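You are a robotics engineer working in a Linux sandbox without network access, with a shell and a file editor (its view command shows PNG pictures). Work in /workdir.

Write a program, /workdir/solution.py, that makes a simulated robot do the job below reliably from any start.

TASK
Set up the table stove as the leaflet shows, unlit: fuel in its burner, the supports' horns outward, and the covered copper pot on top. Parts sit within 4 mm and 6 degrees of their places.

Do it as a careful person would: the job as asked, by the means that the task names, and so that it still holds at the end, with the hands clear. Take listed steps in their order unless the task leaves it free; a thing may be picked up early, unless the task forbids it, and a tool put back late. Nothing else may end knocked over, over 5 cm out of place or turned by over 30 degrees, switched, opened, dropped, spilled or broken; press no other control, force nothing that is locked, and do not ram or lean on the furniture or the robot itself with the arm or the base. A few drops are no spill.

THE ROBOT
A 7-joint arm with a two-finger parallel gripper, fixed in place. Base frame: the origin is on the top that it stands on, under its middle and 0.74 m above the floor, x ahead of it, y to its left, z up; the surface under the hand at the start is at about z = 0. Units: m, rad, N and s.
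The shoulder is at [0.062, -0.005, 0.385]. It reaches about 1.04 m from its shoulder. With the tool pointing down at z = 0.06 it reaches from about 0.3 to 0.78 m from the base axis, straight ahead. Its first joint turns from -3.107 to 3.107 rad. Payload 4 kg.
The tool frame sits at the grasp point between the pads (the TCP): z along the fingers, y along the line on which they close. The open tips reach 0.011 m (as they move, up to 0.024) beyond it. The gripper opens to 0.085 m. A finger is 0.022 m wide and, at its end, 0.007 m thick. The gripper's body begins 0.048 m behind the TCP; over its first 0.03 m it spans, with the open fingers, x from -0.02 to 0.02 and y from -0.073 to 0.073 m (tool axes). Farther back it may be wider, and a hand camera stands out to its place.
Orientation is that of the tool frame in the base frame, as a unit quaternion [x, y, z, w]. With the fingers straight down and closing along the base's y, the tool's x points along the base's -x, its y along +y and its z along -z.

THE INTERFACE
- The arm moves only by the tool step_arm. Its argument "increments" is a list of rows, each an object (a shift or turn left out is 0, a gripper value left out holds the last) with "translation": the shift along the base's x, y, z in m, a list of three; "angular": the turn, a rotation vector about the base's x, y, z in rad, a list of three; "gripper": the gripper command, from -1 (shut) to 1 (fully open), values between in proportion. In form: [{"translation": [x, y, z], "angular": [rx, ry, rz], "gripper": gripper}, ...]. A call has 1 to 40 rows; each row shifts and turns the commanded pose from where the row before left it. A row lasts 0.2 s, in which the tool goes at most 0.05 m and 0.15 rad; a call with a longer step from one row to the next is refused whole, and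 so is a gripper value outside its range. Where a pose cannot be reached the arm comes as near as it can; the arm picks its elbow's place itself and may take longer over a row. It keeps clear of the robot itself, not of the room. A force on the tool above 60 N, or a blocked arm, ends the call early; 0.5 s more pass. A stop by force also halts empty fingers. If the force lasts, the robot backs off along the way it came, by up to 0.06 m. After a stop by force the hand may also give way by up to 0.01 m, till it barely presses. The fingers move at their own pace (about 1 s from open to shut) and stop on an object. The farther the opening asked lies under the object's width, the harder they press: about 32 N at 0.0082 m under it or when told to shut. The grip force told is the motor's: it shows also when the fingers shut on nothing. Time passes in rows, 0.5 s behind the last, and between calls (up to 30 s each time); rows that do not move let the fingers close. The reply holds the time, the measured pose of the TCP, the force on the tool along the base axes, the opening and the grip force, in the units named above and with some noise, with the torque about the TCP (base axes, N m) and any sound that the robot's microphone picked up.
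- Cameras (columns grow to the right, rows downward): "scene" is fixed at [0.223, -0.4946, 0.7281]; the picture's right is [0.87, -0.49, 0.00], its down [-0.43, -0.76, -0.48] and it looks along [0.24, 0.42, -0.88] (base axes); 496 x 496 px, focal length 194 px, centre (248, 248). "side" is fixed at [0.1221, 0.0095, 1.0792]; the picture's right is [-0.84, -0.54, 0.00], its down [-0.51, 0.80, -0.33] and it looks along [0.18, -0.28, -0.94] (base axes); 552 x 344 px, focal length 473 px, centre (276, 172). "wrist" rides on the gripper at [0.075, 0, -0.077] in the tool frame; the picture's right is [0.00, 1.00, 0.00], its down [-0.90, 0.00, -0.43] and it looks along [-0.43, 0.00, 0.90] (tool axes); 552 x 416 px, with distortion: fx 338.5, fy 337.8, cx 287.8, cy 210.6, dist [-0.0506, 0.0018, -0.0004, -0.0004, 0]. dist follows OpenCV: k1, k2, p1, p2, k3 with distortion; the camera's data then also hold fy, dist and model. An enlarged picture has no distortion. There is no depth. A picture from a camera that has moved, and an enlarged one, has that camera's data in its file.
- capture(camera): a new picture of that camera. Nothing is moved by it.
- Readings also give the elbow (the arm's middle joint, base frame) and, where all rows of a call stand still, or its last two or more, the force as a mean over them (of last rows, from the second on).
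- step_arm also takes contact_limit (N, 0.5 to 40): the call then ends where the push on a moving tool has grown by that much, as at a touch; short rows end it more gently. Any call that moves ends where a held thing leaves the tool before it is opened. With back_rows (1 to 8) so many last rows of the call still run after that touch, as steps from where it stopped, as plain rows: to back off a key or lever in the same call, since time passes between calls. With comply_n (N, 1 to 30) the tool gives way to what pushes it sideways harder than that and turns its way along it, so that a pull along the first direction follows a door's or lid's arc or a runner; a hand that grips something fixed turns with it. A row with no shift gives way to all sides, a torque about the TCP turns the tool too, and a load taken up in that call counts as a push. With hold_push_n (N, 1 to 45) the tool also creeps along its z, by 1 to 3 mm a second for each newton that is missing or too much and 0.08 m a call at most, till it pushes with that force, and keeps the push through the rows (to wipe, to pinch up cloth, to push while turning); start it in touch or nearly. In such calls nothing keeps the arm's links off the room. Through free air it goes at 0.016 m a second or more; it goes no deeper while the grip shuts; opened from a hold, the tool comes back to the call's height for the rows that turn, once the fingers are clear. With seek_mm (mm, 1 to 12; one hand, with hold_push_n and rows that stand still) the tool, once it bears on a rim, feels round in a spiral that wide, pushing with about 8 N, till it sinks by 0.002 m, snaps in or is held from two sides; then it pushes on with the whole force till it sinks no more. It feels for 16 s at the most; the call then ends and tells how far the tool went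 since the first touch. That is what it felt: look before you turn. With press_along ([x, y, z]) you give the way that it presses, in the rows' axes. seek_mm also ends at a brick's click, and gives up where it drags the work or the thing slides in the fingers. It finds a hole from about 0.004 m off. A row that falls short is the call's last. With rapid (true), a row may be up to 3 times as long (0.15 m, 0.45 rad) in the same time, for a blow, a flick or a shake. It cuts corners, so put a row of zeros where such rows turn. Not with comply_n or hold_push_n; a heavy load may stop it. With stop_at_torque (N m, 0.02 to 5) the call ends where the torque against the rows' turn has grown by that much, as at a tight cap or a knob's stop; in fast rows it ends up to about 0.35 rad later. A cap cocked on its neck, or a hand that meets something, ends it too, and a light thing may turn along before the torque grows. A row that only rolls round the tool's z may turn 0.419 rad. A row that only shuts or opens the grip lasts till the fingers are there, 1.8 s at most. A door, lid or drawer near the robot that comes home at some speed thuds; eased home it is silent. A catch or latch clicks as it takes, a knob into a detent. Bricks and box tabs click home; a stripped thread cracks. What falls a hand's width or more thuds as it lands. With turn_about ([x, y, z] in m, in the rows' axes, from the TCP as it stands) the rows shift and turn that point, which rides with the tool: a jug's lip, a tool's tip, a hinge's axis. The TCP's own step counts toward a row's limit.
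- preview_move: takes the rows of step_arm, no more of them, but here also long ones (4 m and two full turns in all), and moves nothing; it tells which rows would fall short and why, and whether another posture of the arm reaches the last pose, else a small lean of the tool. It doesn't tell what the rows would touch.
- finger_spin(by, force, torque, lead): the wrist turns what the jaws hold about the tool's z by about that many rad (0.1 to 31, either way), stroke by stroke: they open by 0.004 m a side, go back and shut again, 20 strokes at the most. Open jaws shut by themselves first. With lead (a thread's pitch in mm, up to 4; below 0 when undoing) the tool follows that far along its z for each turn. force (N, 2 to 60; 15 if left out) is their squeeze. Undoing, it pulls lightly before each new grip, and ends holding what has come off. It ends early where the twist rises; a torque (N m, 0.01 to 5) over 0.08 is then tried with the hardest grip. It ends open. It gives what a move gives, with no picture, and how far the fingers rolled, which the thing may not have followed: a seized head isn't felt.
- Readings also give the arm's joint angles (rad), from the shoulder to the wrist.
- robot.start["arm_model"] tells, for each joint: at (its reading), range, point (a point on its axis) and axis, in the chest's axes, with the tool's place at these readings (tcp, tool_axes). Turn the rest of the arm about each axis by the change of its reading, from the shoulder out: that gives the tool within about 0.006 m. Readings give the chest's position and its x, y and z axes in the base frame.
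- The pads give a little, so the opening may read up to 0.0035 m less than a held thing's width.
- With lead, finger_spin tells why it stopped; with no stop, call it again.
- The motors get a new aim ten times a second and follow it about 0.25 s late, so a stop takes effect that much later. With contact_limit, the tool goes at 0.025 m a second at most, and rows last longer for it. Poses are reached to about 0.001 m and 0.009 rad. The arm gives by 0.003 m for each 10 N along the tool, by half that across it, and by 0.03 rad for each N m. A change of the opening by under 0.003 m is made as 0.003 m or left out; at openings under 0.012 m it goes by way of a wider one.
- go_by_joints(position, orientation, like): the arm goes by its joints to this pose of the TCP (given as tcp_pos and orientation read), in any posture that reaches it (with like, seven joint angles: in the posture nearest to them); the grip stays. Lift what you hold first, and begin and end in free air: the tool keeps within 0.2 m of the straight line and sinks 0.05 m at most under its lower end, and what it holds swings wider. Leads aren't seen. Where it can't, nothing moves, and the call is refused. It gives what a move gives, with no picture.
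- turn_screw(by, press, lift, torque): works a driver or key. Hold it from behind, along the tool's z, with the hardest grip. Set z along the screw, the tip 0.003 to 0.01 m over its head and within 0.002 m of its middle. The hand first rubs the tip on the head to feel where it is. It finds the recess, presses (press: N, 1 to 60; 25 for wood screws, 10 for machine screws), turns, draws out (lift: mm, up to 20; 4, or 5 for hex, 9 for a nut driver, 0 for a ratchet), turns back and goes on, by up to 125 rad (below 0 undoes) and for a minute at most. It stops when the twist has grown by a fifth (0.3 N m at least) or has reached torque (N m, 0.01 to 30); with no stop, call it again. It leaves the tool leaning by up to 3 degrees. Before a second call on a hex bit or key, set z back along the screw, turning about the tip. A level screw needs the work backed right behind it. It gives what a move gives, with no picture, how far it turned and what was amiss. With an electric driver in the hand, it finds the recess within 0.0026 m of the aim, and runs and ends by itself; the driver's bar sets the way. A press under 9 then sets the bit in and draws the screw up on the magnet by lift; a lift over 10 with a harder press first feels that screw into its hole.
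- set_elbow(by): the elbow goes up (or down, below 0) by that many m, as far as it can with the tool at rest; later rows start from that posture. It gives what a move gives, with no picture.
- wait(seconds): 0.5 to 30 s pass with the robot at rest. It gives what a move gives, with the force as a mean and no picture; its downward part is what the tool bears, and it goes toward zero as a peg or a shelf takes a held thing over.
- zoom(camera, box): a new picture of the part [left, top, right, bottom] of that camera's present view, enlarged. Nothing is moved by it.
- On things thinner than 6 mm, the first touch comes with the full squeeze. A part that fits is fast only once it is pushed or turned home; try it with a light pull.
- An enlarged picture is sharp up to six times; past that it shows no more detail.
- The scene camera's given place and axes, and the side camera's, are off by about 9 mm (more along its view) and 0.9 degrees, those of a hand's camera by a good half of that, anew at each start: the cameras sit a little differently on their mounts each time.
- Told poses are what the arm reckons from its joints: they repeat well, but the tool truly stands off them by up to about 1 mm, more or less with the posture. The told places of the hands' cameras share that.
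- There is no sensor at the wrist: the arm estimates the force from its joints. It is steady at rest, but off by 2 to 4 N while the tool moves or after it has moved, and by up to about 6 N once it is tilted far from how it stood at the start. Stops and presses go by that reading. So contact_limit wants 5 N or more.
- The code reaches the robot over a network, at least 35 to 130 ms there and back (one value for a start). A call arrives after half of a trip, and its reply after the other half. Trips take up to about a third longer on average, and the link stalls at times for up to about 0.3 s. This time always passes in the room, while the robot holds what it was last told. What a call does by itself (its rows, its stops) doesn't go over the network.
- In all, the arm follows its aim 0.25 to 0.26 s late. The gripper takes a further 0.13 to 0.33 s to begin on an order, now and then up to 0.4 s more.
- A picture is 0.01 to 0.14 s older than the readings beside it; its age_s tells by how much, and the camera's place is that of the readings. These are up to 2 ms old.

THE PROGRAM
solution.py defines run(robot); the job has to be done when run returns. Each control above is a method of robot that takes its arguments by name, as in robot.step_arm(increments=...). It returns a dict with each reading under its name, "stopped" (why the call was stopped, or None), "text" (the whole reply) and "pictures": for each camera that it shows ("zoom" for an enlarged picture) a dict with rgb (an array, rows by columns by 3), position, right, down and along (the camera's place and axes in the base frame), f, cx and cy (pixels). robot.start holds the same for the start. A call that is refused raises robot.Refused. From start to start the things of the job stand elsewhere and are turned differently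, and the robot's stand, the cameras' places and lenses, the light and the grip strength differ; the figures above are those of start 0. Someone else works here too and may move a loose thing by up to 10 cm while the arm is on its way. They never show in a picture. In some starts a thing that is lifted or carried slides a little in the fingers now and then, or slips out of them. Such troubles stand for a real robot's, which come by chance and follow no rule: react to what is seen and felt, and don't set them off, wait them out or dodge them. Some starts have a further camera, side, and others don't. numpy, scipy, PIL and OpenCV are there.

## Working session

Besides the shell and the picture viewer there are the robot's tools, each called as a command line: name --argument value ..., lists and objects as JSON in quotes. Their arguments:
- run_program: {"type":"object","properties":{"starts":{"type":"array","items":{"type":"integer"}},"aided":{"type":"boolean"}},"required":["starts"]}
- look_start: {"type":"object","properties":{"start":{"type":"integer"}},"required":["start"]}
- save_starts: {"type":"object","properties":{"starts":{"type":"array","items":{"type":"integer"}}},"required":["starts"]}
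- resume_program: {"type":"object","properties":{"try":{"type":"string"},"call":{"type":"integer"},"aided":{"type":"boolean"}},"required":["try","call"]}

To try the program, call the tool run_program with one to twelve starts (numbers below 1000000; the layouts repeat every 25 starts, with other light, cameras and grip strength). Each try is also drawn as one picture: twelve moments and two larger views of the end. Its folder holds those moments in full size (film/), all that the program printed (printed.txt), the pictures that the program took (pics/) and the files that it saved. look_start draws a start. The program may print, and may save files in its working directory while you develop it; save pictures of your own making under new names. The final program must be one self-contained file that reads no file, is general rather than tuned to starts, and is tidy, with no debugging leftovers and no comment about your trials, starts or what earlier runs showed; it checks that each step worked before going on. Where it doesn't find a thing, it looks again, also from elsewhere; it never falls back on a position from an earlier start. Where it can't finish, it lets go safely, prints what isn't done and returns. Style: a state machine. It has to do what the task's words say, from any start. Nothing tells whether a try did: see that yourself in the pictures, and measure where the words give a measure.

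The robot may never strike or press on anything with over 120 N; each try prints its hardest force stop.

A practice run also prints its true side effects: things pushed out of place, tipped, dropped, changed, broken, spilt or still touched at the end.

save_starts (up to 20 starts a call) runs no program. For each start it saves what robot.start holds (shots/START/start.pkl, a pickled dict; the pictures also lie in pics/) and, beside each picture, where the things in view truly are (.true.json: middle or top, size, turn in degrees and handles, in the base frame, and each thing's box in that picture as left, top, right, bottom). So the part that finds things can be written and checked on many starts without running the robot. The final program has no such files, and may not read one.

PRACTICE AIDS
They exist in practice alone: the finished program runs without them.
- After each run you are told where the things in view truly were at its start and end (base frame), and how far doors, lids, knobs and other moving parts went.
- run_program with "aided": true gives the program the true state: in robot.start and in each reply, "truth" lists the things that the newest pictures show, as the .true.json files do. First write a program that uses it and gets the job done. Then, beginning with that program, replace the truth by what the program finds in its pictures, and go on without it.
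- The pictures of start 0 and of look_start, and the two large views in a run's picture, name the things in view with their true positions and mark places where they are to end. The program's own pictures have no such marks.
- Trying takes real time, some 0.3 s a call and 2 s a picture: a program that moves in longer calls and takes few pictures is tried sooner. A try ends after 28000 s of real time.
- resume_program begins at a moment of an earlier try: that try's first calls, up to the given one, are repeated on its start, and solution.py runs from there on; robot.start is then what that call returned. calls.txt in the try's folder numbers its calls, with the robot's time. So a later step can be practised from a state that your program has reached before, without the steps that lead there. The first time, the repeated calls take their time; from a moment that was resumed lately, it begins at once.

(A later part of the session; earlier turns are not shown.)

```bash
cd /workdir; cat src/c_hand.py src/e_plan.py
```

```text
# ---------------------------------------------------------------- the arm and its hand

OPEN = 85.0
CAMERA_LEAN = 25  # degrees, toward the fingers
SHOULDER_POINT, UPPER_ARM, FOREARM, WRIST_TO_TOOL = np.array([60.0, 0, 385]), 420.8, 314.3, 309.5
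ELBOW_RING = circle(65, 0, 35)[:, :3]
JOINT_LOW = np.array([-2.6, 0.03, -1.5, 0.3, -2.0, 0.2, -2.9])
JOINT_HIGH = np.array([1.6, 2.1, 1.5, 2.5, 2.0, 2.0, 2.9])
HAND_BOXES = np.array([[(-38, -38, -98), (38, 38, -70)], [(-55, -25, -115), (-30, 25, -70)],
                       [(40, -23, -115), (104, 23, -70)], [(30, -48, -165), (86, 48, -118)]])


def tip_reach(width):
    """How far the finger tips stand beyond the tool's point at this opening."""
    return -32.6 + np.sqrt(57.1 ** 2 - (width / 2 - 5.6) ** 2)


def finger_boxes(width):
    """The finger on the +y side as boxes (low corner, high corner) in the tool frame."""
    pad, tip = width / 2, tip_reach(width)
    return np.array([[(-11, pad, tip - 37.5), (11, pad + 7, tip)],
                     [(-8, pad + 7, tip - 40), (8, pad + 13, tip - 6)],
                     [(-19.5, pad, tip - 60), (19.5, pad + 33, tip - 43)],
                     [(-19.5, 0, -98), (19.5, 63 + 10 * width / OPEN, -48)]])


def finger_distance(points, width):
    mirrored = np.stack([points[..., 0], np.abs(points[..., 1]), points[..., 2]], -1)
    return np.min([np.maximum(low - mirrored, mirrored - high).max(-1) for low, high in finger_boxes(width)], 0)


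def box_points(low, high, step):
    axes = [np.linspace(a, b, int((b - a) / step) + 2) for a, b in zip(low, high)]
    points = np.array(list(itertools.product(*axes)))
    return points[((points == low) | (points == high)).any(1)]


@functools.lru_cache(maxsize=None)
def hand_points(width):
    """Points on the hand's and the wrist's surface in the tool frame, at an opening in whole mm."""
    finger = np.vstack([box_points(low, high, step) for (low, high), step in zip(finger_boxes(width), (6, 9, 14, 20))])
    body = [box_points(low, high, 22) for low, high in HAND_BOXES]
    wrist = [circle(48, -z, 25)[:, :3] for z in range(95, 360, 33)]
    return np.vstack([finger, finger * [1, -1, 1], *body, *wrist])


def facing(yaw, tilt=0.0):
    """The tool pointing down with its camera toward `yaw`; a tilt swings the fingers toward the camera's side."""
    return turn(z=yaw) @ turn(y=-tilt) @ turn(x=np.pi)


def azimuth(point):
    return np.arctan2(point[1] - SHOULDER_POINT[1], point[0] - SHOULDER_POINT[0])


def around_arm(radius, angle):
    return np.array([SHOULDER_POINT[0] + radius * np.cos(angle), SHOULDER_POINT[1] + radius * np.sin(angle), 0])


def elbow_pose(joints):
    return at(*SHOULDER_POINT) @ turn(z=joints[0]) @ turn(y=joints[1]) @ turn(z=-joints[2]) @ at(z=UPPER_ARM)


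def elbow_points(joints):
    return elbow_pose(joints)[:3, 3] + ELBOW_RING


def tool_pose(joints):
    wrist = elbow_pose(joints) @ turn(y=joints[3]) @ at(z=FOREARM) @ turn(z=-joints[4]) @ turn(y=joints[5])
    return wrist @ turn(z=np.pi - joints[6]) @ at(z=WRIST_TO_TOOL)


def spare(joints):
    """How far each joint is from the ends of its working range. The wrist may bend either way, but isn't kept straight."""
    angles = np.r_[joints[:5], abs(joints[5]), joints[6]]
    return np.minimum(angles - JOINT_LOW, JOINT_HIGH - angles)


def postures(pose):
    """Joint angles that give the tool this pose, those with the elbow highest first."""
    span = pose[:3, 3] - WRIST_TO_TOOL * pose[:3, 2] - SHOULDER_POINT
    far, line = length(span), unit(span)
    bend = np.arccos(np.clip((far ** 2 - UPPER_ARM ** 2 - FOREARM ** 2) / (2 * UPPER_ARM * FOREARM), -1, 1))
    if not JOINT_LOW[3] <= bend <= JOINT_HIGH[3]:
        return
    rise = np.arccos((far ** 2 + UPPER_ARM ** 2 - FOREARM ** 2) / (2 * far * UPPER_ARM))
    up = unit(np.array([0, 0, 1]) - line * line[2])
    side = np.cross(line, up)
    for swivel in (0, 0.2, -0.2, 0.45, -0.45):
        upper = line * np.cos(rise) + np.sin(rise) * (up * np.cos(swivel) + side * np.sin(swivel))
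        pan, second = np.arctan2(upper[1], upper[0]), np.arccos(upper[2])
        axes = turn(z=pan) @ turn(y=second)
        fore = (span - UPPER_ARM * upper) @ axes[:3, :3]
        third = -np.arctan2(fore[1], fore[0])
        rest = (axes @ turn(z=-third) @ turn(y=bend)).T @ pose
        fifth, sixth = -np.arctan2(rest[1, 2], rest[0, 2]), np.arccos(np.clip(rest[2, 2], -1, 1))
        seventh = wrap(np.pi - heading((turn(z=-fifth) @ turn(y=sixth)).T @ rest))
        if abs(fifth) > JOINT_HIGH[4]:
            fifth, sixth, seventh = wrap(fifth + np.pi), -sixth, wrap(seventh + np.pi)
        joints = np.array([pan, second, third, bend, fifth, sixth, seventh])
        if spare(joints).min() >= 0:
            yield joints


def posture(pose):
    return next(postures(pose), None)


class Trouble(Exception):
    """Something didn't go as planned. The greater its weight, the fewer times it is borne."""

    def __init__(self, message, weight=1):
        super().__init__(message)
        self.weight = weight


class Arm:
    """The robot's controls in mm and poses, with its latest readings."""

    def __init__(self, robot):
        self.robot = robot
        self.note(robot.start)

    def note(self, reply):
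        self.pose = at(*np.multiply(reply['tcp_pos'], 1000)) @ turn(*Rotation.from_quat(reply['orientation']).as_rotvec())
        self.joints = np.array(reply['joint angles'])
        self.width, self.squeeze = 1000 * reply['width'], reply['gripper_force']
        self.stopped = reply.get('stopped')

    def swing(self, goal):
        """Goes to a pose by the joints; where that is refused, it follows the same way in short straight pieces."""
        for joints in postures(goal):
            try:
                return self.note(self.robot.go_by_joints(position=(goal[:3, 3] / 1000).tolist(), like=joints.tolist(),
                                                         orientation=Rotation.from_matrix(goal[:3, :3]).as_quat().tolist()))
            except self.robot.Refused:
                continue
        start, end = self.joints, posture(goal)
        for joints in np.linspace(start, end, int(np.abs(end - start).max() / 0.3) + 2)[1:]:
            pose = tool_pose(joints)
            self.slide(pose, pace=25, contact_limit=25)
            if self.stopped or not alike(self.pose, pose, 15, 0.1):
                raise Trouble('the arm finds no way there', 2)

    def slide(self, goal, pace=15.0, **feeling):
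        """Goes straight to a pose, by at most `pace` in a row."""
        shift, swing = goal[:3, 3] - self.pose[:3, 3], rotation_of(goal @ inverse(self.pose))
        count = min(int(max(length(shift) / pace, length(swing) / 0.06)) + 1, 40)
        row = {'translation': (shift / count / 1000).tolist(), 'angular': (swing / count).tolist()}
        self.note(self.robot.step_arm(increments=[row] * count, **feeling))

    def grip(self, width):
        self.note(self.robot.step_arm(increments=[{'gripper': float(np.clip(2 * width / OPEN - 1, -1, 1))}]))

    def picture(self, camera):
        return self.robot.capture(camera=camera)['pictures'][camera]


# ---------------------------------------------------------------- the leaflet's steps

@dataclasses.dataclass(frozen=True)
class Step:
    """How one part is held and where it goes. Heights of the grip count from the part's underside."""
    shape: Shape
    seats: list            # its poses on the stove that will do
    entry: float           # how far above its seat it begins to go in
    caught: float          # how far above its seat it is surely in
    play: float            # how far off the middle it may be held as it goes in
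    width: float           # between the pads, holding it
    opening: float         # between the pads, before and after
    pinch: float           # the height of the middle of the grip
    tips: float            # the least height of the finger tips
    wall: float = 0.0      # the radius of the wall that it is held by, if it is
    flare: float = 0.0     # how far that wall leans out
    tilts: tuple = (0, 12, 22, 32, 42)
    yaws: tuple = tuple(range(0, 360, 15))


def turned_seats(height, yaws=range(0, 360, 15)):
    return [at(z=height) @ turn(z=yaw * DEG) for yaw in yaws]


BY_EDGES = Step(SUPPORT, STOVE_SLOTS, entry=15.5, caught=7, play=0.4, width=32, opening=48, pinch=68, tips=58, yaws=(90, 270))
BY_FACES = dataclasses.replace(BY_EDGES, width=7.5, opening=26, yaws=(0, 180))
STEPS = [
    Step(CUP, turned_seats(34), entry=7, caught=3, play=0.7, width=50, opening=70, pinch=18, tips=10),
    Step(BLOCK, turned_seats(43.5), entry=15, caught=7, play=0.9, width=37, opening=56, pinch=23, tips=17),
    Step(SPREADER, turned_seats(34), entry=30, caught=3, play=0.6, width=70, opening=OPEN, pinch=26, tips=14),
    *[BY_EDGES] * 4,
    Step(RING, turned_seats(96.3), entry=10, caught=3, play=0.7, width=16, opening=38, pinch=8, tips=2,
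         wall=62, tilts=(0, 10, 20)),
    Step(POT, turned_seats(101, (90, 270)), entry=9.5, caught=4, play=0.8, width=5, opening=30, pinch=44, tips=30,
         wall=70, flare=10.5 * DEG, tilts=(0, 12, 22, 32)),
    Step(LID, turned_seats(150), entry=7, caught=3, play=0.8, width=30, opening=56, pinch=26.5, tips=16),
]
APPROACH = 70.0
NUDGES = 0, 0, 2.2, -2.2, 4.5, -4.5  # along the pads, from try to try


# ---------------------------------------------------------------- grasps and ways

def grasps(step, tilts, pinch):
    """Tool poses, in the part's frame, that hold it."""
    for tilt in sorted({side * tilt * DEG for tilt in tilts for side in (1, -1)}):
        depth = np.clip((step.pinch - step.tips - 11 * abs(np.sin(tilt))) / max(np.cos(tilt), 0.5), 4, 15)
        behind = at(z=depth - tip_reach(step.width))
        for yaw in np.multiply(step.yaws, DEG):
            if step.wall:
                for side in (1, -1):
                    yield turn(z=yaw) @ at(step.wall, 0, pinch) @ turn(y=step.flare) @ facing(side * np.pi / 2, tilt) @ behind
            else:
                yield at(z=pinch) @ facing(yaw, tilt) @ behind


def fallen_grasps(step, part):
    """Grasps for a part that has fallen over, as deep as the ground under it allows."""
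    for share in (1, 0.75, 0.5):
        for grasp in grasps(step, range(0, 181, 15), share * step.pinch):
            pose = part.pose @ grasp
            if pose[2, 2] < -0.45 and abs(pose[2, 1]) < (0.72 if step.shape is SUPPORT else 0.1):
                deep = pose @ at(z=6)
                lift = max(part.bottom + 1.5 - apply(deep, hand_points(round(step.width)))[:, 2].min(), 0)
                if lift < 16:
                    yield inverse(part.pose) @ at(z=lift) @ deep


def touches(part):
    """Tool poses at which the shut fingers' tips bear on the part's top, and what each costs."""
    for along in (0, -0.35, 0.35, -0.7, 0.7):
        spot = (part.middle + along * part.shape.reach * part.pose[:3, 2]) * [1, 1, 0]
        plumb = spot + np.outer(np.arange(0, 150), [0, 0, 1])
        for top in plumb[part.distance(plumb) < 0.5][-1:]:
            for yaw, tilt in itertools.product(np.arange(0, 360, 15) * DEG, np.arange(-45, 46, 15) * DEG):
                yield 3 * abs(along), at(*top) @ at(z=11 * abs(np.sin(tilt))) @ facing(yaw, tilt) @ at(z=-tip_reach(0))


def ways_out(part, things):
    """Shifts over the table that are free for the part, and what each costs: the more room they win, the less."""

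    def room(shift):
        points = apply(part.pose, part.shape.outline) + shift
        return np.min([thing.distance(points) for thing in things], 0)

    for shift in np.vstack([circle(60, 0, 16), circle(30, 0, 12)])[:, :3]:
        if min(room(share * shift).min() for share in (0.15, 0.3, 0.5, 0.75, 1)) > min(room(0).min(), 2) - 2:
            out_of_reach = abs(length((part.middle + shift - SHOULDER_POINT)[:2]) - 450)
            yield (out_of_reach / 4 - np.minimum(room(shift), 100).mean() - min(room(shift).min(), 50)) / 10, shift


def resting_places(shape, ways, hold, spots):
    """Poses in which a held part can be left on the table, and what each costs.

    Upright is best; else it should lie across the arm's reach, where the hand can lean along it.
    """
    square = turn(z=-np.arctan2(hold[1, 1], hold[1, 0]))
    for spot, rest, yaw, side in itertools.product(spots, ways, np.arange(0, 360, 30) * DEG, (0, np.pi)):
        laid = Thing(shape, turn(z=yaw) @ rest @ turn(z=side) @ square)
        pose = at(*(spot - laid.middle)[:2], -laid.bottom) @ laid.pose
        yield 10 * between(pose[:3, 2], [0, 0, 1]) + 4 * abs(pose[:2, 2] @ unit(spot - SHOULDER_POINT)[:2]), pose


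def clearance(points, things):
    """How near the points come to the things and to the table, up to 40 mm; the last axis but one is searched."""
    gaps = np.minimum(points[..., 2], 40.0)
    for thing in things:
        near = length(points - thing.middle) < thing.shape.reach + 40
        if near.any():
            gaps[near] = np.minimum(gaps[near], thing.distance(points[near]))
    return gaps.min(-1)


def along_way(points, start, end):
    """The tool's points at poses between two that lie close together."""
    count = int(length(end[:3, 3] - start[:3, 3]) / 8) + 2
    return np.linspace(apply(start, points), apply(end, points), count)


def contortion(joints):
    """What a posture costs: an elbow off to the side, a wrist bent backward, and joints near their ends."""
    return 2 * abs(joints[2]) + 1.5 * (joints[5] < 0) + 4 * np.maximum(0.25 - spare(joints)[[1, 3, 5, 6]], 0).sum()


def awkwardness(pose, joints, before):
    """What a pose costs: the way to it, a leaning hand, and the posture."""
    return 0.4 * np.abs(joints - before).max() + 6 * between(pose[:3, 2], [0, 0, -1]) ** 2 + contortion(joints)


def cheapest(options, rate, enough):
    """The option with the least sum of its own cost, given beside it, and of a further one that is slow to reckon.

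    The search ends once `enough` options have proved possible.
    """
    best, least = None, np.inf
    for cost, option in sorted(options, key=first):
        if cost >= least or not enough:
            break
        cost += rate(option)
        enough -= cost < np.inf
        if cost < least:
            best, least = option, cost
    return best, least


def tightness(gap, least):
    return np.inf if gap < least else 12 / (gap + 2)


def plan_route(arm, goal, points, things, floor):
    """Poses that lead the tool's points to the goal, clear of the things and, between the ends, above the floor."""

    def gaps_along(poses):
        joints = [arm.joints if pose is arm.pose else posture(pose) for pose in poses]
        if any(angles is None for angles in joints):
            return np.array([40, -np.inf, 40])
        way = np.vstack([np.linspace(a, b, int(np.abs(b - a).max() / 0.035) + 2) for a, b in zip(joints, joints[1:])])
        return clearance(np.array([np.vstack([apply(tool_pose(angles), points), elbow_points(angles)]) for angles in way]), things)

    def is_clear(poses, wanted):
        gaps = gaps_along(poses)
        return gaps.min() > min(wanted, gaps[0], gaps[-1]) - 2

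    def toward_free_ring(pose, pull, radius):
        return at(*pull * unit(around_arm(radius, azimuth(pose[:3, 3])) - pose[:3, 3] * [1, 1, 0])) @ pose

    def climb(pose, height):
        """From a pose up to the height: straight, aslant, or first out from under what overhangs it."""
        lift = height - apply(pose, points)[:, 2].min()
        if lift < 4:
            return [pose]
        aside = [toward_free_ring(pose, pull, 450) for pull in (0, 25, 50, 100)]
        ways = [[pose, at(z=lift) @ low] for low in aside] + [[pose, low, at(z=lift) @ low] for low in aside[1:]]
        ways = [(way, gaps_along(way)) for way in ways if posture(way[-1]) is not None]
        return next((way for wanted in (22, 8) for way, gaps in ways
                     if gaps[-1] > wanted and gaps.min() > min(wanted / 2, gaps[0]) - 2), None)

    def crossing(start, end, pull):
        joints = arm.joints if start is arm.pose else posture(start)
        change = posture(end) - joints
        count = int(max(abs(change[0]) / 1.0, abs(change[3]) / 0.6, pull > 0)) + 1
        poses = [toward_free_ring(tool_pose(joints + change * k / count), pull, 300) for k in range(1, count)]
        for pose, height in zip(poses, np.linspace(start[2, 3], end[2, 3], count + 1)[1:]):
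            pose[2, 3] = max(pose[2, 3], height)
        return [start, *(pose for pose in poses if posture(pose) is not None), end]

    if posture(goal) is None:
        return None
    if length(goal[:2, 3] - arm.pose[:2, 3]) < 50 and is_clear([arm.pose, goal], 15):
        return [goal]
    for height in floor + np.array([0, 25, 50, 90, 140, 200]):
        up, down = climb(arm.pose, height), climb(goal, height)
        for pull in (0, 90) if up and down else ():
            across = crossing(up[-1], down[-1], pull)
            if is_clear(across, 22):
                return up[1:] + across[1:-1] + down[::-1]
    return None
```

```bash
cd /workdir; cat src/d_vision.py
```

```text
# ---------------------------------------------------------------- pictures

# Each material's shades as (middle, spread) of log(red / green), log(blue / green) and log(green), less the table's.
SHADES = {
    'table': [((0.0, 0.0, -0.1), (0.06, 0.07, 0.9))],
    'paper': [((0.14, 0.08, 0.2), (0.07, 0.09, 0.7))],
    'steel': [((0.14, 0.11, 0.1), (0.09, 0.11, 1.2)), ((0.06, 0.17, 0.1), (0.07, 0.1, 1.1))],
    'iron': [((0.17, 0.05, -0.85), (0.08, 0.1, 0.75)), ((0.18, -0.1, -1.5), (0.2, 0.24, 0.55)),
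             ((0.08, 0.12, -0.7), (0.07, 0.08, 0.4))],
    'pink': [((0.57, 0.22, -0.3), (0.2, 0.15, 1.2))],
    'brass': [((0.35, -1.0, -0.6), (0.22, 0.6, 1.6))],
    'copper': [((0.59, -0.29, -0.5), (0.13, 0.15, 1.1)), ((0.85, -0.55, -1.3), (0.33, 0.35, 0.9))],
    'beech': [((0.39, -0.25, -0.55), (0.1, 0.17, 1.1))],
    'walnut': [((0.41, -0.05, -0.85), (0.16, 0.16, 0.55))],
}
SURE, GOOD, LIKELY, FAIR, POOR, FAINT = 0.7, 0.55, 0.45, 0.35, 0.25, 0.18  # how well a thing matches a picture
TABLE_GREEN = (-0.13, -0.15, 4.8)
RAY_STEPS = np.concatenate([np.arange(1, 40, 1.5), 40 * 1.05 ** np.arange(44)])


def shades_of(rgb):
    logs = np.log(rgb + 4)
    return np.stack([logs[..., 0] - logs[..., 1], logs[..., 2] - logs[..., 1], logs[..., 1]], -1)


def table_shade(rgb, known):
    """The shade of the table top: the picture's commonest green like the known one, or under any colour cast."""
    expected, leeway = (np.float32(TABLE_GREEN), 0.12) if known is None else (known, 0.03)
    shades = shades_of(cv2.blur(rgb, (5, 5)))[::5, ::5].reshape(-1, 3)
    casts = np.array(list(itertools.product(np.linspace(-2, 2, 13), np.linspace(-2, 2, 7))))
    tints = expected[:2] + casts @ [(leeway, -leeway), (0.025, 0.025)]
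    near = (length(shades[:, :2] - tints[:, None]) < 0.05) & (shades[:, 2] > expected[2] - 1)
    best = near[np.argmax(near.sum(1) * np.exp(-0.5 * length(casts) ** 2))]
    return np.median(shades[best], 0) if best.mean() > 0.08 else expected


def told_pose(picture):
    axes = np.stack([picture[name] for name in ('right', 'down', 'along')], 1)
    return at(*np.multiply(picture['position'], 1000)) @ turn(*Rotation.from_matrix(axes).as_rotvec())


class View:
    """One picture. For the hand's camera: with the tool's pose, the camera's pose on it and the fingers' opening."""

    def __init__(self, picture, table=None, tool=None, camera=None, width=OPEN):
        self.rgb = cv2.GaussianBlur(picture['rgb'].astype(np.float32), (0, 0), 0.7)
        self.size = np.array(self.rgb.shape[1::-1])
        self.focal = np.array([picture['f'], picture.get('fy', picture['f'])])
        self.centre = np.array([picture['cx'], picture['cy']]) - 0.5
        self.bend = picture.get('dist', np.zeros(5))
        self.pose = told_pose(picture) if tool is None else tool @ camera
        self.tool, self.width = tool, width
        self.table = table_shade(self.rgb, table)
        self.grain = max(float(np.median(length(self.rgb[:, 1:] - self.rgb[:, :-1]))), 1.1)
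        self.heed = np.ones(self.rgb.shape[:2], np.float32)
        self.bare = self.heed.copy()
        self.maps = {}

    @property
    def eye(self):
        return self.pose[:3, 3]

    def pixels(self, points, pose=None):
        seen = apply(inverse(self.pose if pose is None else pose), points)
        depth = np.maximum(seen[..., 2], 1)
        x, y = np.clip(seen[..., 0] / depth, -1.6, 1.6), np.clip(seen[..., 1] / depth, -1.6, 1.6)
        k1, k2, p1, p2, _ = self.bend
        square = x * x + y * y
        gain = 1 + square * (k1 + k2 * square) + 2 * (p2 * x + p1 * y)
        return np.stack([x * gain + p2 * square, y * gain + p1 * square], -1) * self.focal + self.centre

    def frames(self, pixels):
        return ((pixels >= 3) & (pixels < self.size - 4)).all(-1)

    def in_line(self, point, height):
        """The point at this height that the picture shows at the same place."""
        return point + (self.eye - point) * (height - point[2]) / (self.eye[2] - point[2])

    def pixel_size(self, point):
        return length(point - self.eye) / self.focal[0]

    def shows(self, points, things):
        """Which points lie in the picture, hidden neither by these things nor by the fingers."""
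        shown = self.frames(self.pixels(points))
        start = points[shown]
        way, far = unit(self.eye - start), length(self.eye - start)
        free = np.ones(len(start), bool)
        for thing in things:
            foot = np.clip(((thing.middle - start) * way).sum(1), 0, far)
            near = np.flatnonzero(free & (length(start + foot[:, None] * way - thing.middle) < thing.shape.reach + 2))
            steps = RAY_STEPS[RAY_STEPS < foot[near].max(initial=0) + thing.shape.reach]
            steps = np.minimum(steps, far[near, None] - 40)
            gaps = thing.distance(start[near, None] + way[near, None] * steps[..., None])
            free[near] = (gaps > np.minimum(0.04 * steps, 1.5) - 0.35).all(1)
        if self.tool is not None:
            steps = np.minimum(np.arange(45, 140, 3), far[:, None])
            rays = apply(inverse(self.tool), self.eye - way[:, None] * steps[..., None])
            free &= finger_distance(rays, self.width).min(1, initial=np.inf) > 1.5
        shown[shown] = free
        return shown

    def within(self, points, margin=0):
        """Which pixels lie within the outline of these points."""
        outline, mask = cv2.convexHull(self.pixels(points).round().astype(np.int32)), np.zeros(self.heed.shape, np.uint8)
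        cv2.fillConvexPoly(mask, outline, 1)
        return cv2.polylines(mask, [outline], True, 1, 2 * margin + 1) > 0

    def muting(self, things, *covers):
        """A copy of the view that pays no heed to these things, where the covers leave them in sight."""
        view = copy.copy(self)
        view.heed, view.bare = self.heed.copy(), self.bare.copy()
        view.maps = {key: image for key, image in self.maps.items() if key in SHADES}
        for thing in things:
            for solid in thing.shape.solids:
                view.bare[self.within(apply(thing.pose, solid.corners(10)))] = 0
            points, normals, _ = self.edge_points(thing, [*covers, *(other for other in things if other is not thing)])
            reach = normals[:, ::-1] * [1, -1] * 3 * max(1, thing.shape.radius / 60)
            lines = np.stack([self.pixels(points) - reach, self.pixels(points) + reach], 1)
            cv2.polylines(view.heed, lines.round().astype(np.int32), False, 0, 4)
            for hole in thing.shape.holes:
                cv2.fillConvexPoly(view.heed, self.pixels(apply(thing.pose, hole)).round().astype(np.int32), 0)
        return view

    def sample(self, image, pixels):
        pixels = pixels.astype(np.float32)
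        if not pixels.size:
            return np.zeros(pixels.shape[:-1] + image.shape[2:])
        return cv2.remap(image, pixels[..., 0], pixels[..., 1], cv2.INTER_LINEAR, borderMode=cv2.BORDER_REPLICATE)

    def likeness(self, material):
        """How much each pixel looks like the material, from 0 to 1."""
        if material not in self.maps:
            shades = shades_of(cv2.GaussianBlur(self.rgb, (0, 0), 0.8)) - self.table
            apart = np.min([(((shades - np.float32(middle)) / np.float32(spread)) ** 2).sum(-1)
                            for middle, spread in SHADES[material]], 0)
            self.maps[material] = 1 / (1 + np.minimum(apart, 100) ** 3)
        return self.maps[material]

    def edginess(self, slack):
        """How clear an edge lies within `slack` pixels of each pixel, for eight directions laid side by side."""
        if slack not in self.maps:
            across, down = (cv2.Sobel(self.rgb, -1, dx, dy, scale=1 / 8) for dx, dy in ((1, 0), (0, 1)))
            slopes = np.array([length(across * np.float32(np.cos(a)) + down * np.float32(np.sin(a)))
                               for a in np.arange(8) * np.pi / 8])
            clear = np.maximum(slopes - 1.5 * np.roll(slopes, 4, 0), 0) / (slopes + 2 * self.grain) * self.heed
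            spread = np.ones((slack + 1, slack + 1), np.uint8)
            self.maps[slack] = np.hstack([cv2.GaussianBlur(cv2.dilate(layer, spread), (0, 0), slack / 2) for layer in clear])
        return self.maps[slack]

    def novelty(self, material, ground, fixtures):
        """How much each pixel looks like the rim of a new thing of this material, on the ground or on a muted thing."""
        slope = np.hypot(*(length(cv2.Sobel(self.rgb, -1, dx, dy, scale=1 / 8)) for dx, dy in ((1, 0), (0, 1))))
        colour = np.maximum(cv2.erode(self.likeness(material), np.ones((2, 2))), 0.15 * self.bare)
        fingers = [apply(self.tool, box_points(*box, 50) * [1, side, 1]) for box in finger_boxes(self.width) for side in (1, -1)]
        hidden = [self.within(points, 5) for points in fingers + [fixture.corners for fixture in fixtures]]
        rims = np.clip(slope / self.grain / 2 - 1, 0, 1) * self.heed * cv2.dilate(colour, np.ones((6, 6)))
        return rims * self.within(ground) * ~np.any(hidden, 0)

    def edge_points(self, thing, others):
        """Visible points on a thing's edges: their places, their normals in the picture and their weights."""
        step = 5 * max(1, thing.shape.radius / 60) * self.pixel_size(thing.middle)
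        edges = carry_edges(thing.pose, thing.shape.edges(apply(inverse(thing.pose), self.eye), step))
        edges = edges[self.shows(edges[:, :3], [thing, *others])]
        along = self.pixels(edges[:, :3] + edges[:, 3:] / 2) - self.pixels(edges[:, :3] - edges[:, 3:] / 2)
        heed = np.maximum(self.sample(self.heed, self.pixels(edges[:, None, :3]))[:, 0], 0.25)
        return edges[:, :3], unit(along)[:, ::-1] * [1, -1], np.minimum(length(along) / 5, 1) * heed

    def edge_scores(self, pixels, normals, weights, slack):
        """For each of several placings of a thing's edge points, how much of an edge lies near them."""
        layer = np.round(np.arctan2(normals[:, 1], normals[:, 0]) / (np.pi / 8)) % 8
        edges = self.sample(self.edginess(slack), pixels + layer[:, None] * [self.size[0], 0]) * self.frames(pixels)
        return edges @ weights / (weights.sum() + 3)

    def match(self, points, normals, window):
        """For each edge point the likeliest edge in the picture along its normal: how far off, and how surely one."""
        steps = np.arange(-window - 1, window + 1.01, 0.5)
        line = self.pixels(points)[:, None] + steps[:, None] * normals[:, None]
        along = (normals[:, ::-1] * [1, -1])[:, None]
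        profile = sum(self.sample(self.rgb, line + k * along) for k in (-2, -1, 0, 1, 2)) / 5
        slope = length(profile[:, 2:] - profile[:, :-2])
        before, here, after, steps = slope[:, :-2], slope[:, 1:-1], slope[:, 2:], steps[2:-2]
        peaks = (here > before) & (here >= after) & (self.sample(self.heed, line[:, 2:-2]) > 0.5)
        appeal = np.sqrt(here) * np.exp(-0.5 * (steps / (0.6 * window)) ** 2) * peaks
        best = np.arange(len(points)), appeal.argmax(1)
        fraction = (before[best] - after[best]) / np.minimum(before[best] - 2 * here[best] + after[best], -1e-6)
        sureness = np.clip(here[best] / self.grain / 2 - 0.5, 0, 1) * (appeal[best] > 0)
        return steps[best[1]] + 0.25 * np.clip(fraction, -1, 1), sureness

    def correspondences(self, thing, others, window):
        points, normals, weights = self.edge_points(thing, others)
        away, sureness = self.match(points, normals, window)
        return points, normals, self.pixels(points) + away[:, None] * normals, weights * sureness

    def patches(self, thing, others):
        """Visible points on a thing's faces, by material, and on the ground close round it."""
        groups = [(material, apply(thing.pose, skin)) for material, skin in thing.shape.skins]
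        groups = [(material, points[thing.distance(points + 2 * unit(self.eye - points)) > 1]) for material, points in groups]
        corners = apply(thing.pose, thing.shape.outline)
        ground = corners + unit((corners - thing.middle) * [1, 1, 0]) * max(5, thing.shape.reach / 8)
        ground[:, 2] = corners[:, 2].min() + 0.5
        groups.append((None, ground))
        shown = self.shows(np.vstack([points for _, points in groups]), [thing, *others])
        shown = np.split(shown, np.cumsum([len(points) for _, points in groups]))
        return [(material, points[mask]) for (material, points), mask in zip(groups, shown)]

    def colour_match(self, thing, others, shifts=np.zeros((1, 3))):
        """For each shift of the thing: how far its faces have their colour, and how far the ground round it has, too."""
        *faces, (_, ground) = self.patches(thing, others)
        inside = np.hstack([self.sample(self.likeness(material), self.pixels(points + shifts[:, None]))
                            for material, points in faces])
        around = self.pixels(ground + shifts[:, None])
        outside = self.sample(self.likeness(thing.shape.material), around) * self.sample(self.bare, around)
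        return inside.sum(1) / (inside.shape[1] + 3), outside.sum(1) / (outside.shape[1] + 3)

    def edge_match(self, thing, others):
        """The share of a thing's visible edges that the picture has."""
        points, normals, weights = self.edge_points(thing, others)
        away, sureness = self.match(points, normals, 2.5)
        return (weights * sureness / (1 + (away / 1.2) ** 4)).sum() / (weights.sum() + 3)

    def share_in_sight(self, thing, others):
        corners = apply(thing.pose, thing.shape.outline)
        return self.shows(corners + [0, 0, 1], others).mean()


# ---------------------------------------------------------------- fitting shapes to pictures

def robust_solve(misses, weights, start, spread, scale):
    """The parameters, in units of their expected `spread` about zero, that make the misses (pixels) small."""
    spread, scaled = np.asarray(spread, float), np.array(start, float)
    free = np.flatnonzero(spread)
    for _ in range(4):
        miss = misses(scaled * spread)
        slopes = np.stack([(misses((scaled + 1e-3 * np.eye(len(spread))[k]) * spread) - miss) / 1e-3 for k in free], 1)
        trust = weights / (1 + (miss / scale) ** 2) ** 2 / (4 * scale ** 2)
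        scaled[free] -= np.linalg.solve(slopes.T @ (slopes * trust[:, None]) + np.eye(len(free)),
                                        slopes.T @ (miss * trust) + scaled[free])
    return scaled


def fit(views, thing, others, pivot, spread, windows=(6, 4, 2.5, 2)):
    """Moves a thing, in the axes of `pivot` and by about `spread`, till its edges lie on those in the views."""
    own, scaled = inverse(pivot) @ thing.pose, np.zeros(6)
    for window in windows:
        found = [view.correspondences(thing, others, window) for view in views]
        local = [apply(own @ inverse(thing.pose), points) for points, *_ in found]

        def misses(six):
            moved = pivot @ offset(six)
            return np.concatenate([((view.pixels(apply(moved, points)) - goals) * normals).sum(1)
                                   for view, points, (_, normals, goals, _) in zip(views, local, found)])

        scaled = robust_solve(misses, np.concatenate([f[3] for f in found]), scaled, spread, window / 3)
        thing.pose = pivot @ offset(scaled * spread) @ own
    return thing


def calibrate(views, base, camera):
    """Refines the camera's pose on the hand and the base's place together, from views of the base from several sides."""
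    spread = np.array([5, 5, 15, 0.01, 0.01, 0.01, 10, 10, 0, 0, 0, 0.1])
    begun, scaled = base.pose, np.zeros(12)
    for window in (3, 2.5, 2, 2):
        found = [view.correspondences(base, [], window) for view in views]
        local = [apply(inverse(base.pose), points) for points, *_ in found]

        def misses(both):
            mounted, place = camera @ offset(both[:6]), begun @ offset(both[6:])
            return np.concatenate([((view.pixels(apply(place, points), view.tool @ mounted) - goals) * normals).sum(1)
                                   for view, points, (_, normals, goals, _) in zip(views, local, found)])

        for scale in (8, 3, window / 3):
            scaled = robust_solve(misses, np.concatenate([f[3] for f in found]), scaled, spread, scale)
        base.pose = begun @ offset((scaled * spread)[6:])
        for view in views:
            view.pose = view.tool @ camera @ offset((scaled * spread)[:6])
    return camera @ offset((scaled * spread)[:6])


def square_grid(half, step):
    steps = np.arange(-int(half / step), int(half / step) + 1) * step
    return np.stack(np.broadcast_arrays(steps[:, None], steps, 0.0), -1)


def peaks(appeal, spots, apart, least, count):
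    found = []
    while len(found) < count and appeal.max() > least:
        found.append(spots[np.unravel_index(appeal.argmax(), appeal.shape)])
        appeal = np.where(length(spots - found[-1]) < apart, 0, appeal)
    return found


def candidates(view, thing, centre, reach, count):
    """The spots within reach of the centre where a patch of the thing's colour and size lies, best first."""
    shape, cell = thing.shape, max(thing.shape.reach / 12, 3)
    faces = apply(thing.pose, shape.skins[0][1]) - thing.middle * [1, 1, 0]
    faces = faces[thing.distance(faces + thing.middle * [1, 1, 0] + [0, 0, 2]) > 1]
    radii = length(square_grid(1.25 * shape.reach + 2 * cell, cell))
    inner = np.histogram(length(faces[:, :2]), np.arange(0, radii.max() + 2 * cell, cell))[0]
    inner = cv2.blur((inner / (np.arange(len(inner)) + 0.5))[(radii / cell).astype(int)], (2, 2))
    outer = 1.0 * ((inner < 0.05 * inner.max()) & (radii < 1.25 * length(faces[:, :2]).max() + 2 * cell))
    spots = square_grid(reach + shape.reach, cell) + [*centre[:2], faces[:, 2].mean()]
    pixels = view.pixels(spots)
    colour = np.where(view.frames(pixels), view.sample(view.likeness(shape.material), pixels), 0.2)
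    appeal = cv2.filter2D(colour, -1, inner / inner.sum() - outer / outer.sum())
    appeal[length(spots[..., :2] - centre[:2]) > reach] = 0
    return peaks(appeal, spots, 0.7 * shape.reach, 0.15, count)


def suspects(view, novelty, shape, centre, reach):
    """The spots, a little above the table, round which the view shows most that is new, over the size of the shape."""
    spots = square_grid(reach, 2) + [*centre[:2], 10]
    pixels = view.pixels(spots)
    appeal = cv2.GaussianBlur(view.sample(novelty, pixels) * view.frames(pixels), (0, 0), 0.3 * shape.reach)
    appeal[appeal < cv2.dilate(appeal, np.ones((5, 5)))] = 0
    return peaks(appeal, spots, shape.reach, max(0.015, 0.4 * appeal.max()), 3)


def guesses(view, thing, others, spot, leeway, count):
    """The likeliest turns and places of a thing that rests as it does now, within `leeway` of the spot."""
    shape = thing.shape
    step = max(shape.reach / 12, 1.5 * view.pixel_size(spot))
    shifts = square_grid(leeway, step).reshape(-1, 3)
    slack = 2 if step < 3 * view.pixel_size(spot) else 4
    period = shape.period if abs(thing.pose[2, 2]) > 0.99 else 2 * np.pi
    turns = np.arange(0, period + 1e-6, 1.5 * step / shape.reach)
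    found = []
    for angle in turns:
        trial = Thing(shape, at(*spot) @ turn(z=angle) @ at(*-thing.middle[:2]) @ thing.pose)
        points, normals, weights = view.edge_points(trial, others)
        inside, outside = view.colour_match(trial, others, shifts)
        scores = view.edge_scores(view.pixels(points + shifts[:, None]), normals, weights, slack) + inside - outside
        found.append((scores.max(), angle, at(*shifts[scores.argmax()]) @ trial.pose))
    best = []
    for _, angle, pose in sorted(found, key=first, reverse=True):
        if len(best) < count and all(abs(wrap((angle - other) * 2 * np.pi / period)) > 1 for other, _ in best):
            best.append((angle, pose))
    return [pose for _, pose in best]


def distinct(rated, count, distance, angle):
    """The best of some rated poses, none of them much like another."""
    best = []
    for _, pose in sorted(rated, key=first, reverse=True):
        if len(best) < count and not any(alike(pose, other, distance, angle) for other in best):
            best.append(pose)
    return best


def slipped_poses(view, thing, others, grip, sags):
    """The likeliest poses of a thing that may have slid down and swung between the pads, whose axes `grip` gives."""
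    points, normals, weights = view.edge_points(thing, others)
    points, normals, weights = (values[::len(points) // 90 + 1] for values in (points, normals, weights))
    shifts = np.array(list(itertools.product([0], (-1, 0, 1), np.arange(-6, 19, 1.0))))
    found = []
    for swing, sag in itertools.product(np.arange(-33, 34, 1.5) * DEG, sags):
        turned = turn(sag, swing) @ inverse(grip)
        scores = view.edge_scores(view.pixels(apply(grip, apply(turned, points) + shifts[:, None])), normals, weights, 4)
        found += [(scores[k], grip @ at(*shifts[k]) @ turned @ thing.pose) for k in np.argsort(-scores)[:4]]
    return distinct(found, 8, 2, 2.5 * DEG)


def tumbled_poses(views, shape, others, spot):
    """The likeliest poses of a thing that may lean any way near the spot, by all the views together."""
    middles = (square_grid(45, 3)[..., None, :] + np.outer(np.arange(9, 75, 3), [0, 0, 1])).reshape(-1, 3) + spot * [1, 1, 0]
    middles = middles[np.min([other.distance(middles) for other in others], 0) > 1]
    centre, cells, found = middles.mean(0), [], []
    for view in views:
        shifts, index = np.unique(np.round((view.pixels(middles) - view.pixels(centre)) / 4) * 4, axis=0, return_inverse=True)
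        cells.append((view, shifts[:, None], index.ravel(), view.likeness(shape.material) * view.heed))
    for lean in np.arange(7.5, 90, 15) * DEG:
        for direction, roll in itertools.product(circle(np.sin(lean), 0, 0.26)[:, :3], np.arange(0, 180, 15) * DEG):
            trial = Thing(shape, at(*centre) @ turn(*lean * unit(direction)) @ turn(z=roll) @ at(*-shape.middle))
            scores = 0
            for view, shifts, index, colour in cells:
                points, normals, weights = view.edge_points(trial, [])
                faces = view.pixels(apply(trial.pose, shape.skins[0][1][::4]))
                scores = scores + (view.edge_scores(view.pixels(points[::2]) + shifts, normals[::2], weights[::2], 6)
                                   + 0.5 * view.sample(colour, faces + shifts).mean(1))[index]
            found.append((scores.max(), at(*middles[scores.argmax()] - centre) @ trial.pose))
    return distinct(found, 14, 12, 25 * DEG)


def fit_held(view, part, others, pads, by_wall):
    """Corrects the pose of a part between the pads. It counts as slid or swung only where the picture plainly says so."""
    grip = pads @ turn(y=np.arctan2(-pads[2, 0], -pads[2, 2]))
    seating = np.array([0.3, 0.8, 0.3, 0.02, 0, 0.02])

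    def refined(pose, spread):
        thing = fit([view], Thing(part.shape, pose), others, grip, spread, (5, 3, 2))
        return view.edge_match(thing, others), thing.pose

    kept, pose = refined(part.pose, seating)
    trials = [pose, pose @ HALF_TURN] if part.shape is SUPPORT else [pose]
    if kept < 0.8:
        trials += slipped_poses(view, Thing(part.shape, pose), others, grip, np.arange(-3, 4, 1.5) * DEG if by_wall else [0])
    slid, moved = max((refined(trial, seating + [0, 0, 1, 0, 0.03, 0]) for trial in trials), key=first)
    part.pose = moved if slid > kept + 0.1 else pose
    fit_held.log = kept, slid, moved
    return max(kept, slid)


def find_handles(view, pot, others):
    """Turns the pot about its axis to where the view shows its handles. Tells whether it does show them."""
    core = np.vstack([handle.core(4) for handle in POT.solids[1:]])
    poses = [pot.pose @ turn(z=angle * DEG) for angle in range(-90, 90)]
    points = np.array([apply(pose, core) for pose in poses])
    shown = view.shows(points.reshape(-1, 3), [Thing(POT_BODY, pot.pose), *others]).reshape(points.shape[:2])
    brass = view.sample(view.likeness('brass'), view.pixels(points))
    scores = ((brass - 0.5 * brass[shown].mean() - 0.25) * shown).mean(1) if shown.any() else np.zeros(len(poses))
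    scores = sum(np.roll(scores, k) for k in (-2, -1, -1, 0, 0, 0, 1, 1, 2)) / 9
    find_handles.log = scores
    if scores.max() > 0.08:
        pot.pose = poses[scores.argmax()]
    return scores.max() > 0.08


def settle(view, thing, others, leeway=6.0):
    """Slides and turns a resting thing onto its edges in the view. Tells how well it then matches, from 0 to 1."""
    widest = np.clip(leeway / view.pixel_size(thing.middle), 3, 14)
    is_round = thing.shape is POT or thing.shape.period == 0 and abs(thing.pose[2, 2]) > 0.99
    turning = 0 if is_round else leeway / thing.shape.reach
    fit([view], thing, others, at(*thing.middle), [leeway, leeway, 0, 0, 0, turning], np.geomspace(widest, 2, 4))
    if thing.shape is POT:
        find_handles(view, thing, others)
    return agreement(view, thing, others)


def agreement(view, thing, others):
    inside, _ = view.colour_match(thing, others)
    return view.edge_match(thing, others) * min(1.5 * inside[0], 1)


def examine(view, shape, rest, others, spots, leeway):
    """Looks near the spots for a shape that rests in this way, at any turn. Gives how good the best match is, and the thing."""
    best = 0, None
    for spot in spots:
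        for pose in guesses(view, Thing(shape, rest), others, spot * [1, 1, 0], leeway * shape.reach, 2):
            thing = Thing(shape, pose)
            quality = settle(view, thing, others, max(shape.reach / 12, 3))
            quality *= min(view.share_in_sight(thing, others) / 0.6, 1)
            if quality > best[0]:
                best = quality, thing
        if best[0] > SURE:
            break
    return best


def detect(view, shape, rest, others, centre, reach):
    return examine(view, shape, rest, others, candidates(view, Thing(shape, rest), centre, reach, 3), 0.4)


def locate(views, sightings, others):
    """Fits what single views suggest to them all: resting as it was seen or, if that is plainly better, leaning.

    Gives how well each trial matches, and the thing.
    """

    def refined(thing, leaning, windows=(9, 6, 4, 2.5, 2)):
        spread = [8, 8, 10, 0.25, 0.25, 0.15] if leaning else [6, 6, 0, 0, 0, 0.15]
        trial = fit(views, Thing(thing.shape, thing.pose), others, at(*thing.middle), spread, windows)
        in_slot = trial.shape is SUPPORT and trial.pose[2, 2] > 0.97
        corners = apply(trial.pose, trial.shape.corners[trial.shape.corners[:, 2] > 15]) if in_slot else trial.corners
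        gap = min(trial.bottom, *(other.distance(corners).min() for other in others))
        doubt = 0.07 * leaning + 0.03 * max(abs(gap) - 2, 0)
        weights = [view.share_in_sight(trial, others) + 0.2 for view in views]
        return np.average([agreement(view, trial, others) for view in views], weights=weights) - doubt, trial, leaning

    def tipped(view, thing, axes, lift=0):
        pose = at(*thing.middle) @ axes @ at(*-thing.middle) @ thing.pose
        height = thing.middle[2] + thing.bottom - Thing(thing.shape, pose).bottom + lift
        return Thing(thing.shape, at(*view.in_line(thing.middle, height) - thing.middle) @ pose)

    found = [refined(thing, False) for _, _, thing in sightings]
    if max(found, key=first)[0] < SURE:
        leans = [(turn(*0.35 * direction), 0) for direction in circle(1, 0, 1)[:, :3]] + [(UPRIGHT, 0), (UPRIGHT, 20)]
        found += [refined(tipped(view, thing, *lean), True) for _, view, thing in sightings[:4] for lean in leans]
    quality, best, _ = max(found, key=first)
    if best.shape is SUPPORT:
        if quality < GOOD:
            found += [refined(Thing(SUPPORT, pose), True) for pose in tumbled_poses(views[1:], SUPPORT, others, best.middle)]
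        for _, best, leaning in sorted(found, key=first, reverse=True)[:1 if quality > GOOD else 6]:
            found += [refined(tipped(views[0], best, turn(*np.pi * axis)), leaning, (6, 4, 2.5, 2)) for axis in best.pose[:3, :3].T]
    return [entry[:2] for entry in found]


def detect_leaflet(views, base):
    """The leaflet's board near the base: paper all over its face, and none before it or beside it."""
    foot, top = np.insert(LEAFLET.solids[0].outline[[0, 2]], 1, 0, 1)
    face = [foot + (top - foot) * up + (0, y, 0) for up in (0.03, 0.2, 0.45, 0.7, 0.97) for y in np.linspace(-202, 202, 7)]
    around = [foot + (-10, y, 0) for y in np.linspace(-200, 200, 14)]
    around += [foot + (top - foot) * up + (0, y, 0) for up in np.linspace(0, 0.9, 7) for y in (-220, 220)]
    points = np.array(face + around)
    worth = np.repeat([(1, -2), (-1, 0.1)], [len(face), len(around)], 0)

    def best_of(origin, turns, shifts, blur):
        images = [cv2.blur(np.dstack([view.likeness('paper'), view.likeness('table')]), (blur, blur)) for view in views]
        found = []
        for angle in turns:
            axes, scores = origin @ turn(z=angle), 0
            for view, image in zip(views, images):
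                pixels = view.pixels(apply(axes, points + shifts[:, None]))
                scores = scores + ((view.sample(image, pixels) * worth).sum(-1) * view.frames(pixels)).sum(-1)
            scores = np.where(apply(axes, shifts) @ axes[:3, 0] > 400, scores, 0)
            found.append((scores.max(), axes @ at(*shifts[scores.argmax()])))
        return max(found, key=first)

    behind = square_grid(200, 15).reshape(-1, 3) * [1, 2, 0] + [360, 0, 0]
    _, pose = best_of(base.pose, np.arange(0, 360, 5) * DEG, behind, 15)
    _, pose = best_of(pose, np.arange(-8, 9, 2) * DEG, square_grid(40, 4).reshape(-1, 3) * [1, 3, 0], 7)
    score, pose = best_of(pose, np.arange(-2, 3) * DEG, square_grid(12, 3).reshape(-1, 3), 5)
    return Thing(LEAFLET, pose) if score > 10 else None
```

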